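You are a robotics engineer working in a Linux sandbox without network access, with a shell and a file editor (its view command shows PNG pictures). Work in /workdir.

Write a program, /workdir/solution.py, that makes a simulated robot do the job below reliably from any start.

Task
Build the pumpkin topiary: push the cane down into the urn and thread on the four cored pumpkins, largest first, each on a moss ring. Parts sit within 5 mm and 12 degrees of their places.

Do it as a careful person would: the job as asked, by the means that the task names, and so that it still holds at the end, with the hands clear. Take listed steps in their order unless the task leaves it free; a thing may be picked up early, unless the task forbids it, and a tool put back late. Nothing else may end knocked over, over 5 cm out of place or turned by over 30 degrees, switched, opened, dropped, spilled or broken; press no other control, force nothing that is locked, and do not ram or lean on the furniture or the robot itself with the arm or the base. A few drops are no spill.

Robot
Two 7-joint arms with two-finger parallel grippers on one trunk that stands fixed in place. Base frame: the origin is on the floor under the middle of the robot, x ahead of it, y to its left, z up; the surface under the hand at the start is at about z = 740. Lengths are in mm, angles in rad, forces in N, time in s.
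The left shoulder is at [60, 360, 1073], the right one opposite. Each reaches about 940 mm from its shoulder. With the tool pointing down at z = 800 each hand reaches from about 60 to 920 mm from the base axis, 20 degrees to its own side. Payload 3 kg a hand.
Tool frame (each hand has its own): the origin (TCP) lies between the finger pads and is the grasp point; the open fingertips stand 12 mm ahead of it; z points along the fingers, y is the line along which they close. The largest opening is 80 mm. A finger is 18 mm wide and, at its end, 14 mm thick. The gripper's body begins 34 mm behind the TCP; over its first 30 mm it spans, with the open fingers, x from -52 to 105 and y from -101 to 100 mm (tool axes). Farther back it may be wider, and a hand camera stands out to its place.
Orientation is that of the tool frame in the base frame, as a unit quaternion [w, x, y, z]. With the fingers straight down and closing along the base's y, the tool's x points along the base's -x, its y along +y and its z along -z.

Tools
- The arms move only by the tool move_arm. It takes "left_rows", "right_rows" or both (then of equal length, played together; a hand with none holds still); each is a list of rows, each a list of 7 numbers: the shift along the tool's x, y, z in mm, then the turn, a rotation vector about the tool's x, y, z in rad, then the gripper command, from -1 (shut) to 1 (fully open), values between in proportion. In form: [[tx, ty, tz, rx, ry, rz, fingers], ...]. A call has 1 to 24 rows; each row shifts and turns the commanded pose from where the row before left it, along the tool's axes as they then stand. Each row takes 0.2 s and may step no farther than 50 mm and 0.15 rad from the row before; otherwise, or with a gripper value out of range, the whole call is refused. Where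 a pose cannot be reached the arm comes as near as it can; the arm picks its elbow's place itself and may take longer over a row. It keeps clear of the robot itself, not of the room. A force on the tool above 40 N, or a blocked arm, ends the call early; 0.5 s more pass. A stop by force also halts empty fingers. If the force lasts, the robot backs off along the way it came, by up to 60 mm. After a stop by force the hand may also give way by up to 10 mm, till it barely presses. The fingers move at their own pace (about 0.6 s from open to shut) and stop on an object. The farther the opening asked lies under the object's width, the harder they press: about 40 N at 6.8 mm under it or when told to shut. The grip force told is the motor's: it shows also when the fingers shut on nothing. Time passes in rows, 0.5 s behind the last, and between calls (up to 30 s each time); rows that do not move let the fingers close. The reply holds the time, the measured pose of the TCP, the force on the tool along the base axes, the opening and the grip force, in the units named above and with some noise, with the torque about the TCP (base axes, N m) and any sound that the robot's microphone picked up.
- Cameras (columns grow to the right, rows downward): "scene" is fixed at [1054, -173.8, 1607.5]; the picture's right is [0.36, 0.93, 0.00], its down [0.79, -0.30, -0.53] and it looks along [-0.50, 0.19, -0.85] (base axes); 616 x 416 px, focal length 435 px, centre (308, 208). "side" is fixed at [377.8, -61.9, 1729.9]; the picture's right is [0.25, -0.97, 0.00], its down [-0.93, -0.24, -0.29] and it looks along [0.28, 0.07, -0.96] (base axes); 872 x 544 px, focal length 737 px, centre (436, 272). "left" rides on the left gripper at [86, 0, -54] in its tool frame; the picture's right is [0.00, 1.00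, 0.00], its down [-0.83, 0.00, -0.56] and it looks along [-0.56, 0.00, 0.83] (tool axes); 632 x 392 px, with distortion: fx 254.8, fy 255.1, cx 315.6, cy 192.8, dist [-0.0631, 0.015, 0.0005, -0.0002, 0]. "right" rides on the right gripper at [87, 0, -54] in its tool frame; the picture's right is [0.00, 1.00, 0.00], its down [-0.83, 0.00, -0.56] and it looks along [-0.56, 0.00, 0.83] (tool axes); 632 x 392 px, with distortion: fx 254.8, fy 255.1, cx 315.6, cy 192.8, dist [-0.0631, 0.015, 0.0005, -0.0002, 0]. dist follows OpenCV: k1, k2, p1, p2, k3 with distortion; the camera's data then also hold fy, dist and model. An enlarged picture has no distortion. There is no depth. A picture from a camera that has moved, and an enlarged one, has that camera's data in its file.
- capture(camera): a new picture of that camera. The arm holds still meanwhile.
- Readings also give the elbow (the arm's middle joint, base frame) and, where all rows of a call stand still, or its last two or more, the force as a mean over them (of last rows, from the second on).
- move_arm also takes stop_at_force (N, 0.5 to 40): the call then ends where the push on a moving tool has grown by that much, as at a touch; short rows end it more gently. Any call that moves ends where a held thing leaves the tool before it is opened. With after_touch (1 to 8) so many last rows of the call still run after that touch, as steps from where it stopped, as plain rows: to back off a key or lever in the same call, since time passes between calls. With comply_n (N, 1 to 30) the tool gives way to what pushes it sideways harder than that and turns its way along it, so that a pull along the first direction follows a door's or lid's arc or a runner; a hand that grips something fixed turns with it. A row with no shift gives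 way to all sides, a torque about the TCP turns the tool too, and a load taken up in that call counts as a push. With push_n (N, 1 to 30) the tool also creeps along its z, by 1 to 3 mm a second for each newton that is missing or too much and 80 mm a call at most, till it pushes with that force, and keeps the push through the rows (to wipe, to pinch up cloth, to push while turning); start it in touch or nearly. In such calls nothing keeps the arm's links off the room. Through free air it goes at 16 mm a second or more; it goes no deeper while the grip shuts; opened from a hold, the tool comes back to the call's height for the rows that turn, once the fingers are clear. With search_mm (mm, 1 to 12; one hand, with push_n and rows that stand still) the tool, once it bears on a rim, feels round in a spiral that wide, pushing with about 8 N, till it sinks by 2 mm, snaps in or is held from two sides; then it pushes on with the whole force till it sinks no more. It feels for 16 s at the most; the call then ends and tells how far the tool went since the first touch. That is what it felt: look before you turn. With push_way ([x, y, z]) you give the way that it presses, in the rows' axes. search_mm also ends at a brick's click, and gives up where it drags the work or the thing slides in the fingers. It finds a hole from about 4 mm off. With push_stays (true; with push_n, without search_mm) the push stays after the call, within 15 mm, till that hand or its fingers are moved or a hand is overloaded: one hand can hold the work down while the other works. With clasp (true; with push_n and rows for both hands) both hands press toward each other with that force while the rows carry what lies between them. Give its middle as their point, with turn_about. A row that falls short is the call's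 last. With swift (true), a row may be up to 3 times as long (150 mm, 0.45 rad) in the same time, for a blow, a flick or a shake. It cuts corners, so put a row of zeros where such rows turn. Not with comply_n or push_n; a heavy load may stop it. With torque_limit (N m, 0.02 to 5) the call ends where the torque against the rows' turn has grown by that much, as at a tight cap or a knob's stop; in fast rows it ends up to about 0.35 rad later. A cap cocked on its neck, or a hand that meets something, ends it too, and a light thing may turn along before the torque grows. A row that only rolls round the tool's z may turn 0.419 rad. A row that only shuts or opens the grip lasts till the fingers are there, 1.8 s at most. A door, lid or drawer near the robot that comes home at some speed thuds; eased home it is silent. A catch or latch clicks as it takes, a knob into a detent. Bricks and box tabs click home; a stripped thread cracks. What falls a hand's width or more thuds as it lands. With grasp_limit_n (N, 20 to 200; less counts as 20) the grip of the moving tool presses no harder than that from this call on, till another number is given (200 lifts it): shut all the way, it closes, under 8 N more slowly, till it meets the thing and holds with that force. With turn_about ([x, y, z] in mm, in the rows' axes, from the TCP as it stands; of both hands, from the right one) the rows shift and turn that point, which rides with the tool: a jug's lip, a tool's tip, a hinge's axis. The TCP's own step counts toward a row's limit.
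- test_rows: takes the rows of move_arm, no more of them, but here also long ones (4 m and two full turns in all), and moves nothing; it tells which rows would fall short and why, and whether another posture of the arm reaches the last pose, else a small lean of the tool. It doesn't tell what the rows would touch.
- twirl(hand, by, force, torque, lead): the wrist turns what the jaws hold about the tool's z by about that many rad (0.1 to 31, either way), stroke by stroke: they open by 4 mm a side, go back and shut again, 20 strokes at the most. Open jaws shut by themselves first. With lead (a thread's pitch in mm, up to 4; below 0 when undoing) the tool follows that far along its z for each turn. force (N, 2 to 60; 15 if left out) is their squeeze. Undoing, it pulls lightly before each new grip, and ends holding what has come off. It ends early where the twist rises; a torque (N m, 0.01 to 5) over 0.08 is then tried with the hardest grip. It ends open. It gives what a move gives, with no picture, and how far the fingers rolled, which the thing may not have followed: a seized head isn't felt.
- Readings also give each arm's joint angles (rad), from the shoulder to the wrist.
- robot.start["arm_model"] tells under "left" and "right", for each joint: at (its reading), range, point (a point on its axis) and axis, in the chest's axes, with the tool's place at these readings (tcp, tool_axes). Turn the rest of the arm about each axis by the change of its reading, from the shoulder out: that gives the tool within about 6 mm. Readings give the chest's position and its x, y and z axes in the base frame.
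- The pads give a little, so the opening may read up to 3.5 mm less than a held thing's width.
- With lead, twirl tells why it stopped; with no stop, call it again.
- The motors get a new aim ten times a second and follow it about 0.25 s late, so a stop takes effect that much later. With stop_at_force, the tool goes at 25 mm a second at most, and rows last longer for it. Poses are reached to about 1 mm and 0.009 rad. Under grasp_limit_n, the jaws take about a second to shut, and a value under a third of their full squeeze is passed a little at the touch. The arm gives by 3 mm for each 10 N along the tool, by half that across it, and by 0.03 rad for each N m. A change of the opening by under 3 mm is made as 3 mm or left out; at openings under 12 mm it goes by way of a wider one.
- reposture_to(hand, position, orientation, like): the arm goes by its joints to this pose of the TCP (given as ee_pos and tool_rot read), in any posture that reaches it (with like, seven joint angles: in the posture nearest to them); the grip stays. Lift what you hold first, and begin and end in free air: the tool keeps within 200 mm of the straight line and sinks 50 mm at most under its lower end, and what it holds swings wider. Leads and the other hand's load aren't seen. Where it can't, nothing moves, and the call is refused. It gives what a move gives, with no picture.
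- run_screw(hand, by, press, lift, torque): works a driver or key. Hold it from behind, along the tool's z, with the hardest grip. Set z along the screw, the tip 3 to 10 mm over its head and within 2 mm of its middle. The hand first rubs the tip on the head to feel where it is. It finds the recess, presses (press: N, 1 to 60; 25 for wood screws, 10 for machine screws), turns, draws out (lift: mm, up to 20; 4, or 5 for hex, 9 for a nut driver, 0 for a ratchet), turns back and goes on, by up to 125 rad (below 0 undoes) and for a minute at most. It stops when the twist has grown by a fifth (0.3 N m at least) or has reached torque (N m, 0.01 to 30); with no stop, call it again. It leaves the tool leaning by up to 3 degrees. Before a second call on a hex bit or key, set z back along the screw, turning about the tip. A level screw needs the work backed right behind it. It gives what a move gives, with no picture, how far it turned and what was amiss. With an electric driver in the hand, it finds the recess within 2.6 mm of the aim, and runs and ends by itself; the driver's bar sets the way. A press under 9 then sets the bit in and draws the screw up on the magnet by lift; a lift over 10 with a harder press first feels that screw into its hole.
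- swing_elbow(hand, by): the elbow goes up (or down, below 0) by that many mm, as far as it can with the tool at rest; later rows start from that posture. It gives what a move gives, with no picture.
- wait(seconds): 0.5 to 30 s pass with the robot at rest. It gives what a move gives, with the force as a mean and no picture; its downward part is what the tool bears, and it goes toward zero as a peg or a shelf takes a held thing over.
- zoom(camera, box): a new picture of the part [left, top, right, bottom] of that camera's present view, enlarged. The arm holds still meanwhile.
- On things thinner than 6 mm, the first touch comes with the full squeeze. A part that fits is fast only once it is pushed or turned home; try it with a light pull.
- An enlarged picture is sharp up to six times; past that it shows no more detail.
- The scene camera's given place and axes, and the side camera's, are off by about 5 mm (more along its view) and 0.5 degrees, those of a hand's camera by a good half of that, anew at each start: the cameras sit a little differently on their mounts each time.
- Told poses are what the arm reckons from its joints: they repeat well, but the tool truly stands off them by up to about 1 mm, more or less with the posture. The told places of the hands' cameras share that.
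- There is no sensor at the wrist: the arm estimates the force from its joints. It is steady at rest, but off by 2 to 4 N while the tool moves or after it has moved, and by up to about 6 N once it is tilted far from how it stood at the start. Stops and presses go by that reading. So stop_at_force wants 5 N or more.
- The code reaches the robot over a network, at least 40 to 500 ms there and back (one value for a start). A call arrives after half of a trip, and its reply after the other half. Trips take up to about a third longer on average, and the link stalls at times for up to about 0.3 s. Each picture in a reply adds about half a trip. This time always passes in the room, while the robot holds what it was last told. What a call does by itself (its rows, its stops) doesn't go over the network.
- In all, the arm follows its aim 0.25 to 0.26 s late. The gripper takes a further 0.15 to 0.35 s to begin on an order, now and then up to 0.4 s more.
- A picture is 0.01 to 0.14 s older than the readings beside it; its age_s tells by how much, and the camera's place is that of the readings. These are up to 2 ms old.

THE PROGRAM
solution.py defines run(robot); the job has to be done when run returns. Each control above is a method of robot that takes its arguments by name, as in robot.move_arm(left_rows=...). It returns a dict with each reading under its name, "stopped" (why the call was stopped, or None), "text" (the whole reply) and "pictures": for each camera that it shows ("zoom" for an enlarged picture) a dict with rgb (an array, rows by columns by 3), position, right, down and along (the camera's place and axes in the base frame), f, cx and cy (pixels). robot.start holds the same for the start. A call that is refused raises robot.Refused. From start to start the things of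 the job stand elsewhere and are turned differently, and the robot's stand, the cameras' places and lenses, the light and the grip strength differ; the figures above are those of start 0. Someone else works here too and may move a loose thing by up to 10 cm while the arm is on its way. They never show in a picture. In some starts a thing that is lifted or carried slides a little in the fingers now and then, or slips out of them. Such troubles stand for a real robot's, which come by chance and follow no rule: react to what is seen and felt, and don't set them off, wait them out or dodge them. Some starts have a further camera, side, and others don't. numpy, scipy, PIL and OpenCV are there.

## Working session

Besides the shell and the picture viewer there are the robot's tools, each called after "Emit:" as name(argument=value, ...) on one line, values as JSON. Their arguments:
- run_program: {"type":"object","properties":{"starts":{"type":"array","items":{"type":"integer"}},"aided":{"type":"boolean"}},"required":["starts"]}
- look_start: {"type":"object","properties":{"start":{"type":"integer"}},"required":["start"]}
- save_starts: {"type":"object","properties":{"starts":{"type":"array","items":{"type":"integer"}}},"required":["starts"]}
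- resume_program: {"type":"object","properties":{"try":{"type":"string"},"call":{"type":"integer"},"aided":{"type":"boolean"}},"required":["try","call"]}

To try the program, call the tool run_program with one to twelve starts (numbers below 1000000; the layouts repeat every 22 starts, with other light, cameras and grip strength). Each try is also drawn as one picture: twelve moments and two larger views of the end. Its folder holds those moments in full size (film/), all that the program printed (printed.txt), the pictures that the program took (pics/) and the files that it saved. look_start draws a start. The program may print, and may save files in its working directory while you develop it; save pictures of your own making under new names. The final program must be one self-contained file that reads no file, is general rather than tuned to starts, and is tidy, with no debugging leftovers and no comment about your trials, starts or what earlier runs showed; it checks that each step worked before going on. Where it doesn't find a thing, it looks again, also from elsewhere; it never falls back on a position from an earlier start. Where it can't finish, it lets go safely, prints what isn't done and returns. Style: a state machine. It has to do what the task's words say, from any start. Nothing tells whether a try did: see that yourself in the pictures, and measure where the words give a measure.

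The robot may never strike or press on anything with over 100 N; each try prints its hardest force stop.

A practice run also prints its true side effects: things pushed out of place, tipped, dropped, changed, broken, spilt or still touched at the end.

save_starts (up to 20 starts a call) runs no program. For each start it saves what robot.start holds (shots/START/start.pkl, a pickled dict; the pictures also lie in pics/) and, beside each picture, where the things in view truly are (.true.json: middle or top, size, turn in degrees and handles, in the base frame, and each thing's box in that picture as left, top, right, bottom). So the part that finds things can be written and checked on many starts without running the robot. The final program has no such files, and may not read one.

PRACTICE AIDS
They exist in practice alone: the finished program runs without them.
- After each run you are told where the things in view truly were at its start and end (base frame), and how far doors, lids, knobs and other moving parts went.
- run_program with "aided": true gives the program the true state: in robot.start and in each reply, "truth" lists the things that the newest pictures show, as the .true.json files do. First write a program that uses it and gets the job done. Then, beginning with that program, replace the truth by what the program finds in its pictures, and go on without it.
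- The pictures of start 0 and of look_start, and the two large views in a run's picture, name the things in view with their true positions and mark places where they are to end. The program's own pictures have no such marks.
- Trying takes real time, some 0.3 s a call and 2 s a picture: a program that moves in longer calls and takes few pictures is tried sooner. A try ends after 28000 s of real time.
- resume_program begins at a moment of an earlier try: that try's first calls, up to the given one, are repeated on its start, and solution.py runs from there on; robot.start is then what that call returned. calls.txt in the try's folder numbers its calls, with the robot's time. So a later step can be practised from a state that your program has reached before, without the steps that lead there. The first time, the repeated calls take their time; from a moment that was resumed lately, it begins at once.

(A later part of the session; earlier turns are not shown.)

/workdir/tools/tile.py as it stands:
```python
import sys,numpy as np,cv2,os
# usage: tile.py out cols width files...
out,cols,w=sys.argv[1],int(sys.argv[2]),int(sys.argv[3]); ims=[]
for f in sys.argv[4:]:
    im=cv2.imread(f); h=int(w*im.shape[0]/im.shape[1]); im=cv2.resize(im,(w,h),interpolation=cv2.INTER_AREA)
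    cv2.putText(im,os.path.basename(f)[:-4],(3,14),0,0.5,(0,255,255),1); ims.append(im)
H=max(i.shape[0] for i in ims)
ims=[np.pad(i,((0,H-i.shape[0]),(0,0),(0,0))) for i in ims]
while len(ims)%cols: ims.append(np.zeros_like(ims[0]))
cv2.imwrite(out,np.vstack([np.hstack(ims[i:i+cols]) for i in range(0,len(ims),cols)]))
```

View /workdir/runs/034_start3008/film.png

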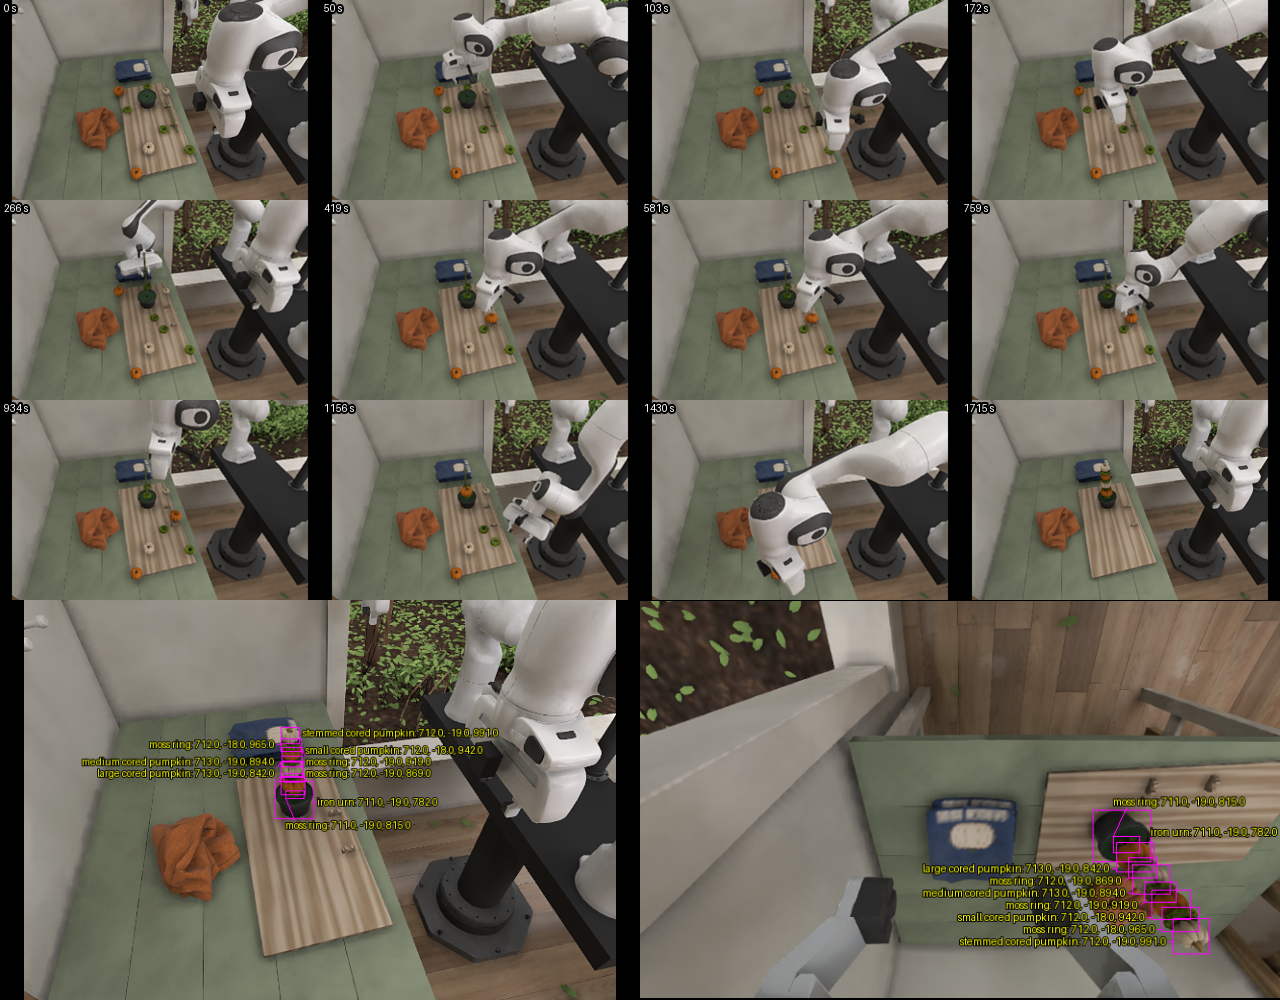

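```bash
cd /workdir && ls runs/034_start3008/film; ls runs/034_start3008/pics | grep -v json | wc -l; ls runs/034_start3008/pics | grep -v json | tr '\n' ' '; echo; awk '{print $4}' runs/034_start3008/calls.txt | sort | uniq -c; tail -3 runs/034_start3008/calls.txt; cat tools/devhook.py
```

```text
00_0s.png
01_50s.png
02_103s.png
03_172s.png
04_266s.png
05_419s.png
06_581s.png
07_759s.png
08_934s.png
09_1156s.png
10_1430s.png
11_1715s.png
315
000_left.png 000_right.png 000_scene.png 000_side.png 003_left.png 007_right.png 009_zoom.png 013_zoom.png 015_zoom.png 017_zoom.png 020_zoom.png 022_zoom.png 024_zoom.png 028_zoom.png 030_zoom.png 033_zoom.png 037_zoom.png 039_zoom.png 041_zoom.png 044_zoom.png 046_zoom.png 048_zoom.png 052_zoom.png 054_zoom.png 057_zoom.png 059_zoom.png 063_left.png 064_zoom.png 065_zoom.png 066_zoom.png 067_zoom.png 068_zoom.png 073_right.png 074_zoom.png 075_zoom.png 076_zoom.png 077_zoom.png 078_zoom.png 081_zoom.png 083_zoom.png 086_zoom.png 090_zoom.png 094_zoom.png 098_zoom.png 1001_zoom.png 1006_zoom.png 100_zoom.png 1014_left.png 1015_zoom.png 1016_zoom.png 1017_zoom.png 1018_zoom.png 1019_zoom.png 1023_right.png 1024_zoom.png 1025_zoom.png 1026_zoom.png 1027_zoom.png 1028_zoom.png 1031_zoom.png 1033_zoom.png 1035_zoom.png 1037_zoom.png 1039_zoom.png 103_zoom.png 1044_zoom.png 1049_zoom.png 1052_zoom.png 1054_zoom.png 105_zoom.png 1065_zoom.png 1070_zoom.png 1079_zoom.png 1082_zoom.png 1084_zoom.png 1096_zoom.png 1099_zoom.png 109_zoom.png 1114_zoom.png 1116_zoom.png 1120_zoom.png 1127_zoom.png 1130_zoom.png 1132_zoom.png 113_zoom.png 1144_zoom.png 1150_zoom.png 1155_zoom.png 1158_zoom.png 1160_zoom.png 1171_zoom.png 1173_zoom.png 1175_zoom.png 117_zoom.png 121_zoom.png 123_zoom.png 127_zoom.png 129_zoom.png 133_zoom.png 136_zoom.png 141_zoom.png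 165_zoom.png 167_zoom.png 170_zoom.png 172_zoom.png 176_right.png 187_zoom.png 189_zoom.png 203_zoom.png 205_zoom.png 209_zoom.png 211_zoom.png 215_zoom.png 225_zoom.png 228_zoom.png 230_zoom.png 240_zoom.png 244_zoom.png 264_zoom.png 266_zoom.png 268_zoom.png 272_zoom.png 288_zoom.png 290_zoom.png 292_zoom.png 295_zoom.png 310_zoom.png 312_zoom.png 314_zoom.png 317_zoom.png 336_zoom.png 338_zoom.png 341_zoom.png 344_zoom.png 358_zoom.png 361_zoom.png 363_zoom.png 366_zoom.png 383_zoom.png 385_zoom.png 387_zoom.png 390_zoom.png 405_zoom.png 407_zoom.png 409_zoom.png 412_zoom.png 425_zoom.png 428_zoom.png 430_zoom.png 433_zoom.png 450_zoom.png 453_zoom.png 455_zoom.png 458_zoom.png 475_zoom.png 478_zoom.png 480_zoom.png 483_zoom.png 500_zoom.png 502_zoom.png 505_zoom.png 508_zoom.png 524_zoom.png 526_zoom.png 528_zoom.png 531_zoom.png 547_zoom.png 549_zoom.png 551_zoom.png 554_zoom.png 571_zoom.png 573_zoom.png 575_zoom.png 578_zoom.png 594_zoom.png 596_zoom.png 598_zoom.png 601_zoom.png 616_zoom.png 618_zoom.png 620_zoom.png 624_zoom.png 641_zoom.png 643_zoom.png 645_zoom.png 648_zoom.png 660_left.png 661_zoom.png 662_zoom.png 663_zoom.png 664_zoom.png 665_zoom.png 669_right.png 670_zoom.png 671_zoom.png 672_zoom.png 673_zoom.png 674_zoom.png 677_zoom.png 679_zoom.png 682_zoom.png 684_zoom.png 686_zoom.png 688_zoom.png 691_zoom.png 697_zoom.png 704_zoom.png 707_zoom.png 709_zoom.png 720_zoom.png 726_zoom.png 737_left.png 738_zoom.png 739_zoom.png 740_zoom.png 741_zoom.png 742_zoom.png 746_right.png 747_zoom.png 748_zoom.png 749_zoom.png 750_zoom.png 751_zoom.png 754_zoom.png 756_zoom.png 758_zoom.png 760_zoom.png 763_zoom.png 767_zoom.png 769_zoom.png 772_zoom.png 777_zoom.png 787_left.png 788_zoom.png 789_zoom.png 790_zoom.png 791_zoom.png 792_zoom.png 796_right.png 797_zoom.png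 798_zoom.png 799_zoom.png 800_zoom.png 801_zoom.png 804_zoom.png 806_zoom.png 811_zoom.png 815_left.png 816_zoom.png 817_zoom.png 818_zoom.png 819_zoom.png 820_zoom.png 825_right.png 826_zoom.png 827_zoom.png 828_zoom.png 829_zoom.png 830_zoom.png 833_zoom.png 835_zoom.png 837_zoom.png 839_zoom.png 841_zoom.png 845_zoom.png 854_zoom.png 857_zoom.png 860_zoom.png 871_zoom.png 876_zoom.png 884_zoom.png 887_zoom.png 889_zoom.png 902_zoom.png 908_zoom.png 916_left.png 917_zoom.png 918_zoom.png 919_zoom.png 920_zoom.png 921_zoom.png 925_right.png 926_zoom.png 927_zoom.png 928_zoom.png 929_zoom.png 930_zoom.png 933_zoom.png 935_zoom.png 938_zoom.png 940_zoom.png 943_zoom.png 946_zoom.png 948_zoom.png 951_zoom.png 956_zoom.png 965_left.png 966_zoom.png 967_zoom.png 968_zoom.png 969_zoom.png 970_zoom.png 975_right.png 976_zoom.png 977_zoom.png 978_zoom.png 979_zoom.png 980_zoom.png 983_zoom.png 985_zoom.png 988_zoom.png 990_zoom.png 992_zoom.png 996_zoom.png 999_zoom.png 
     19 capture
    775 move_arm
     24 reposture_to
    292 zoom
1108 1711.0 s move_arm
1109 1711.0 s zoom
1110 1715.4 s move_arm
# ---- development hooks: log states, record pictures ----
import pickle as _pk, sys as _sys, time as _time, traceback as _tb
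np.set_printoptions(precision=1, suppress=True, linewidth=200)
_LOG = open('log.txt', 'w', buffering=1)
_REC = []
_CTX = dict(state=None, job=None)
def log(*a): print(*a, file=_LOG)
def _truth(reply, *names):
    return [(t['name'][:6], t['centre'], t.get('tilt')) for t in reply.get('truth', []) if t['name'].startswith(names)]
class _Spy:
    def __init__(self, robot): self.r = robot; self.start = robot.start; self.Refused = robot.Refused; self.n = 0; self.last = robot.start
    def __getattr__(self, name):
        def call(**kw):
            if self.n > 1300: raise SystemExit('dev call limit')
            reply = getattr(self.r, name)(**kw); self.n += 1; self.last = reply; job = _CTX['job']
            if name in ('zoom', 'capture'):
                arm = job.arms[kw['camera'] == 'right']; pic = reply['pictures'].get('zoom') or reply['pictures'][kw['camera']]
                pic = dict(pic); pic['rgb'] = cv2.imencode('.png', pic['rgb'])[1].tobytes()
                _REC.append(dict(n=self.n, state=_CTX['state'], caller=[f.name for f in _tb.extract_stack()[-7:-1]], pic=pic, side=arm.side, mount=arm.mount.copy(), pose=(arm.pose.p, arm.pose.R),
                    loads=[None if a.load is None else (a.load.kind and a.load.kind.name, a.load.centre, a.load.axis, a.pose.p, a.pose.R) for a in job.arms],
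                    hole=job.scene.hole, stacked=job.scene.stacked, truth=reply.get('truth'), lying=job.scene.lying,
                    board=job.scene.board and (job.scene.board.centre, job.scene.board.yaw),
                    part=job.part and (job.part.kind.name, job.part.centre.copy(), job.part.axis)))
            else:
                for s in ('left', 'right'):
                    if s + '_rows' in kw or kw.get('hand') == s: _MOVES.append((self.n, s, reply[s + '_joint angles'], reply[s + '_ee_pos'], reply[s + '_tool_rot'], kw.get(s + '_rows'), reply['time_s']))
                extra = [l for l in reply['text'].split('\n') if not l.startswith(('left', 'right', 'chest', 'time', 'stops so', 'truth'))]
                if extra or reply['stopped']:
                    s = 'left' if 'left_rows' in kw else 'right'
                    log('   call', self.n, s, str(reply['stopped'])[:90], [e[:80] for e in extra if not e.startswith('stopped')], reply[s + '_ee_pos'], reply[s + '_contact_force'])
            return reply
        return call
_FITS = []; _MOVES = []; _FAILS = []
_same = pattern_shift
def pattern_shift(a, b):
    _, fit, _, place = cv2.minMaxLoc(cv2.matchTemplate(a, b[10:-10, 10:-10], cv2.TM_CCOEFF_NORMED))
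    _FITS.append('pat%.2f@%.1f' % (fit, norm(np.subtract(place, 10)) * 0.4)); return _same(a, b)
_go = Crew.go
def _go2(self, arm, goal):
    try:
        _go(self, arm, goal)
    except Trouble as e:
        sc = self.planner.scene
        _FAILS.append(dict(why=str(e), side=arm.side, goal=(goal.p, goal.R), readings={k: v for k, v in arm.readings.items() if k not in ('pictures', 'truth')},
            loads=[a.load and (a.load.kind and a.load.kind.name, a.load.centre, a.load.axis) for a in self.planner.arms],
            scene={k: v for k, v in vars(sc).items() if k not in ('grid', 'board', 'parts')}, board=sc.board and (sc.board.centre, sc.board.yaw),
            parts=[(p.kind.name, p.centre, p.axis, p.flat, p.measured) for p in sc.parts]))
        raise
Crew.go = _go2
_match = match_edges
def match_edges(view, centre, *a):
    m, f = _match(view, centre, *a); _FITS.append(f'{f:.2f}@{norm(m - centre):.1f}'); return m, f
_locate = Crew.locate
def _loc(self, *a):
    r = _locate(self, *a); _FITS.append(f'loc{r}'); return r
Crew.locate = _loc
def _wrap(name):
    f = getattr(Job, name)
    @functools.wraps(f)
    def g(self):
        _CTX['state'] = name; t = _time.process_time(); n = self.arms[0].robot.n
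        try:
            nxt = f(self)
        except Exception as e:
            log(f'{n} {name} TROUBLE {e}', _FITS, '' if isinstance(e, Trouble) else _tb.format_exc()); del _FITS[:]; raise
        info = ''
        if name == 'survey': info = (self.scene.hole, self.scene.board, [a.mount * [1, 1, 1, 1e3, 1e3, 1e3] for a in self.arms])
        if name == 'take_stock': info = ([(p.kind.name[:2], p.centre, p.measured) for p in self.scene.parts], self.scene.lying)
        if name == 'examine' and self.scene.parts: p = self.scene.parts[-1]; info = (self.part.kind.name[:2], self.part.centre, '->', p.kind.name[:2], p.centre, round(angle_between(p.axis, UP)), p.flat)
        if name in ('approach_part', 'approach_cane'): g_ = self.grasp; info = (self.part and (self.part.kind.name[:2], self.part.centre), g_.arm.side, 'lean', round(g_.load.lean), 'held', g_.load.centre, 'yaw', round(heading(-g_.pose.R[:, 0])))
        if name in ('pick', 'aim_cane', 'aim_part'): a = self.grasp.arm; info = (a.width, a.load.centre, a.load.axis * 57.3, 'foot', a.pose.at(a.load.foot))
        if name == 'plan_cane': info = self.scene.lying
        if name in ('check_stack', 'check_cane', 'inspect'): info = (self.scene.tip if name == 'check_cane' else '', _truth(self.arms[0].robot.last, 'iron', 'garden', STACK[self.scene.stacked - 1].name[:4]))
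        if name == 'insert_cane': info = self.arms[0].readings[self.grasp.arm.side + '_contact_force']
        if _FITS: info = (info, _FITS[:]); del _FITS[:]
        log(f'{n} {name} t={self.arms[0].readings["time_s"]:.0f} cpu={_time.process_time() - t:.1f}', str(info).replace('array', '').replace('np.float64', '').replace('\n', ''))
        return nxt
    setattr(Job, name, g)
import inspect as _inspect
for _n, _f in list(vars(Job).items()):
    if callable(_f) and _n not in ('run', '__init__', 'approach', 'grip') and len(_inspect.signature(_f).parameters) == 1 and not isinstance(_f, staticmethod): _wrap(_n)
def run(robot):
    job = _CTX['job'] = Job(_Spy(robot))
    try:
        job.run()
    finally:
        _pk.dump(dict(rec=_REC, moves=_MOVES, fails=_FAILS[:6], truth=robot.start.get('truth')), open('rec.pkl', 'wb'))
```

```bash
cd /workdir && grep -n "def feel" -A32 solution.py; grep -n "def settle" -A16 solution.py
```

```text
1014:    def feel(self, goal, force=9.0, step=5.0):
1015-        """Moves slowly straight to the goal; tells whether it touched something on the way."""
1016-        return bool(self.follow(self.pose.towards(goal, step), stop_at_force=force))
1017-
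1018-    def settle(self, goal):
1019-        """Moves the short way to the goal and takes up what is left over."""
1020-        self.glide(self.pose.towards(goal, 20.0))
1021-        for _ in range(2):
1022-            if not self.pose.resembles(goal, 0.6, 0.006):
1023-                self.glide([goal])
1024-
1025-    def reposture(self, joints):
1026-        """Takes this posture, with the tool where it is."""
1027-        reply = self.robot.reposture_to(hand=self.side, position=self.readings[self.side + '_ee_pos'],
1028-                                        orientation=self.readings[self.side + '_tool_rot'], like=joints.tolist())
1029-        self.readings.update(reply)
1030-        if reply['stopped']:
1031-            raise Trouble(f'the {self.side} arm was stopped: {reply["stopped"]}')
1032-
1033-    def fingers(self, opening):
1034-        self.opening = min(opening, FULL_OPENING)
1035-        self.send([np.zeros(6)])
1036-
1037-    def lower(self):
1038-        """Goes straight down until what it holds rests on something."""
1039-        self.feel(Pose(at_height(self.pose.p, TABLE_Z), self.pose.R))
1040-
1041-    def release(self):
1042-        """Opens the fingers just enough to let go."""
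1043-        self.load = None
1044-        self.fingers(self.width + 15)
1045-
1046-    def camera(self, pose=None):
1018:    def settle(self, goal):
1019-        """Moves the short way to the goal and takes up what is left over."""
1020-        self.glide(self.pose.towards(goal, 20.0))
1021-        for _ in range(2):
1022-            if not self.pose.resembles(goal, 0.6, 0.006):
1023-                self.glide([goal])
1024-
1025-    def reposture(self, joints):
1026-        """Takes this posture, with the tool where it is."""
1027-        reply = self.robot.reposture_to(hand=self.side, position=self.readings[self.side + '_ee_pos'],
1028-                                        orientation=self.readings[self.side + '_tool_rot'], like=joints.tolist())
1029-        self.readings.update(reply)
1030-        if reply['stopped']:
1031-            raise Trouble(f'the {self.side} arm was stopped: {reply["stopped"]}')
1032-
1033-    def fingers(self, opening):
1034-        self.opening = min(opening, FULL_OPENING)
```

```bash
cd /workdir && P=runs/034_start3008/pics; python3 tools/tile.py /tmp/t1.png 4 400 $P/240_zoom.png $P/244_zoom.png $P/264_zoom.png $P/266_zoom.png $P/268_zoom.png $P/272_zoom.png $P/288_zoom.png $P/290_zoom.png $P/292_zoom.png $P/295_zoom.png $P/310_zoom.png $P/312_zoom.png $P/450_zoom.png $P/453_zoom.png $P/455_zoom.png $P/458_zoom.png; sed -n 1790,1845p solution.py; sed -n 1941,1990p solution.py
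```

```text
            sighted = [new for new in sighted if new not in again]
        scene.parts += sighted
        if first:
            scene.set_ground(cloth_heights(wide, scene.board, scene.parts, scene.grid))
        if not scene.standing:
            scene.lying = find_lying_cane(wide, scene.board)
        if all(rim is None for rim in rims):
            self.locate_urn(find_urns(wide, scene.board)[:3])
        return self.choose

    def locate_urn(self, guesses):
        """Finds the urn again, at one of these places or where it was."""
        scene, before = self.scene, self.scene.hole
        for guess in [*guesses, before]:
            scene.hole = at_height(guess, HOLE_Z)
            rim = self.crew.locate(self.planner.nearest_first(guess)[0], at_height(guess, URN_RIM_Z), 80,
                                   lambda view: find_rim(view, guess, 28), ['stack'])
            if rim is not None and abs(rim[2] - URN_RIM_Z) < 8:
                scene.hole = at_height(rim, HOLE_Z) if norm((rim - before)[:2]) > 5 else before
                return
        raise Trouble('the urn is not in sight')

    def choose(self):
        """Decides what comes next."""
        scene, planner = self.scene, self.planner
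        if scene.stacked == len(STACK):
            return self.inspect
        self.part = next((part for part in scene.parts if not part.measured), None)
        if self.part:
            return self.examine
        kinds, wanted = [part.kind for part in scene.parts], STACK[scene.stacked:]
        if any(kinds.count(kind) < wanted.count(kind) for kind in wanted) and self.searches < len(self.OVERLOOKS):
            return self.take_stock
        if not scene.standing:
            self.part = planner.in_the_way()
            return self.plan_move if self.part else self.plan_cane
        candidates = [part for part in scene.parts if part.kind is wanted[0]]
        if not candidates:
            self.unchecked = self.check_stack
            raise Trouble(f'the {wanted[0].name} is not in sight')
        for self.part in sorted(candidates, key=lambda part: norm(part.centre - scene.hole)):
            self.grasp = planner.threading_grasp(self.part) if self.part.ready else None
            if self.grasp:
                self.purpose = self.aim_part
                return self.approach_part
        self.part = next((part for part in candidates if planner.moving_grasp(part)), candidates[0])
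        return self.plan_move

    def examine(self):
        """Measures a sighted part from near by, or strikes it from the list."""
        scene, found = self.scene, self.crew.measure_part(self.part)
        scene.parts.remove(self.part)
        if found and not (scene.standing and norm((found.centre - scene.hole)[:2]) < 22):
            scene.parts = [part for part in scene.parts if norm(part.centre - found.centre) > 22] + [found]
        return self.choose

        self.crew.make_way(arm)
        self.crew.go(arm, goal.moved(60 * UP))
        arm.settle(goal.moved(24 * UP))
        arm.feel(goal, step=3.0)
        if kind:
            centre = at_height(arm.held_part.centre, BOARD_Z + kind.half)
            self.scene.parts.append(Part(kind, centre, UP, measured=False))
        arm.release()
        arm.glide([goal.moved(30 * UP), goal.moved(70 * UP)])

    def set_down(self):
        self.lay_down(self.grasp.arm)
        return self.choose

    def turn_over(self):
        """Hands an upside-down pumpkin to the other hand, which takes it from its top."""
        giver = self.grasp.arm
        plan = self.planner.handing_over(giver)
        if plan is None:
            raise Trouble('there is no room to hand the pumpkin over')
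        offer, taking = plan
        self.crew.go(giver, offer)
        giver.settle(offer)
        taking.arm.fingers(taking.opening)
        self.crew.go(taking.arm, taking.approach)
        part = giver.held_part
        middle = spot_part(taking.arm.close_up(part.centre, 50), part, 12)
        if middle is None:
            raise Trouble('the offered pumpkin is not in sight')
        taking.pose = taking.pose.moved(middle - part.centre)
        self.grasp = taking
        taking.arm.load = self.grip()
        giver.release()
        giver.glide([giver.pose.back(35), giver.pose.back(70)])
        self.crew.park(giver)
        return self.set_down

    # The cane

    def plan_cane(self):
        """Measures the lying cane and plans its grasp, or else to move a part that hems it in."""
        scene = self.scene
        ends = None if scene.lying is None else self.crew.measure_lying_cane(scene.lying)
        if ends is None:
            raise Trouble('the cane is not in sight')
        scene.lying, self.part = ends, None
        self.grasp, self.purpose = self.planner.cane_grasp(ends), self.aim_cane
        if self.grasp:
            return self.approach_cane
        nearest = sorted(scene.parts, key=lambda part: spatial.distance.cdist([part.centre], np.linspace(*ends)).min())
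```

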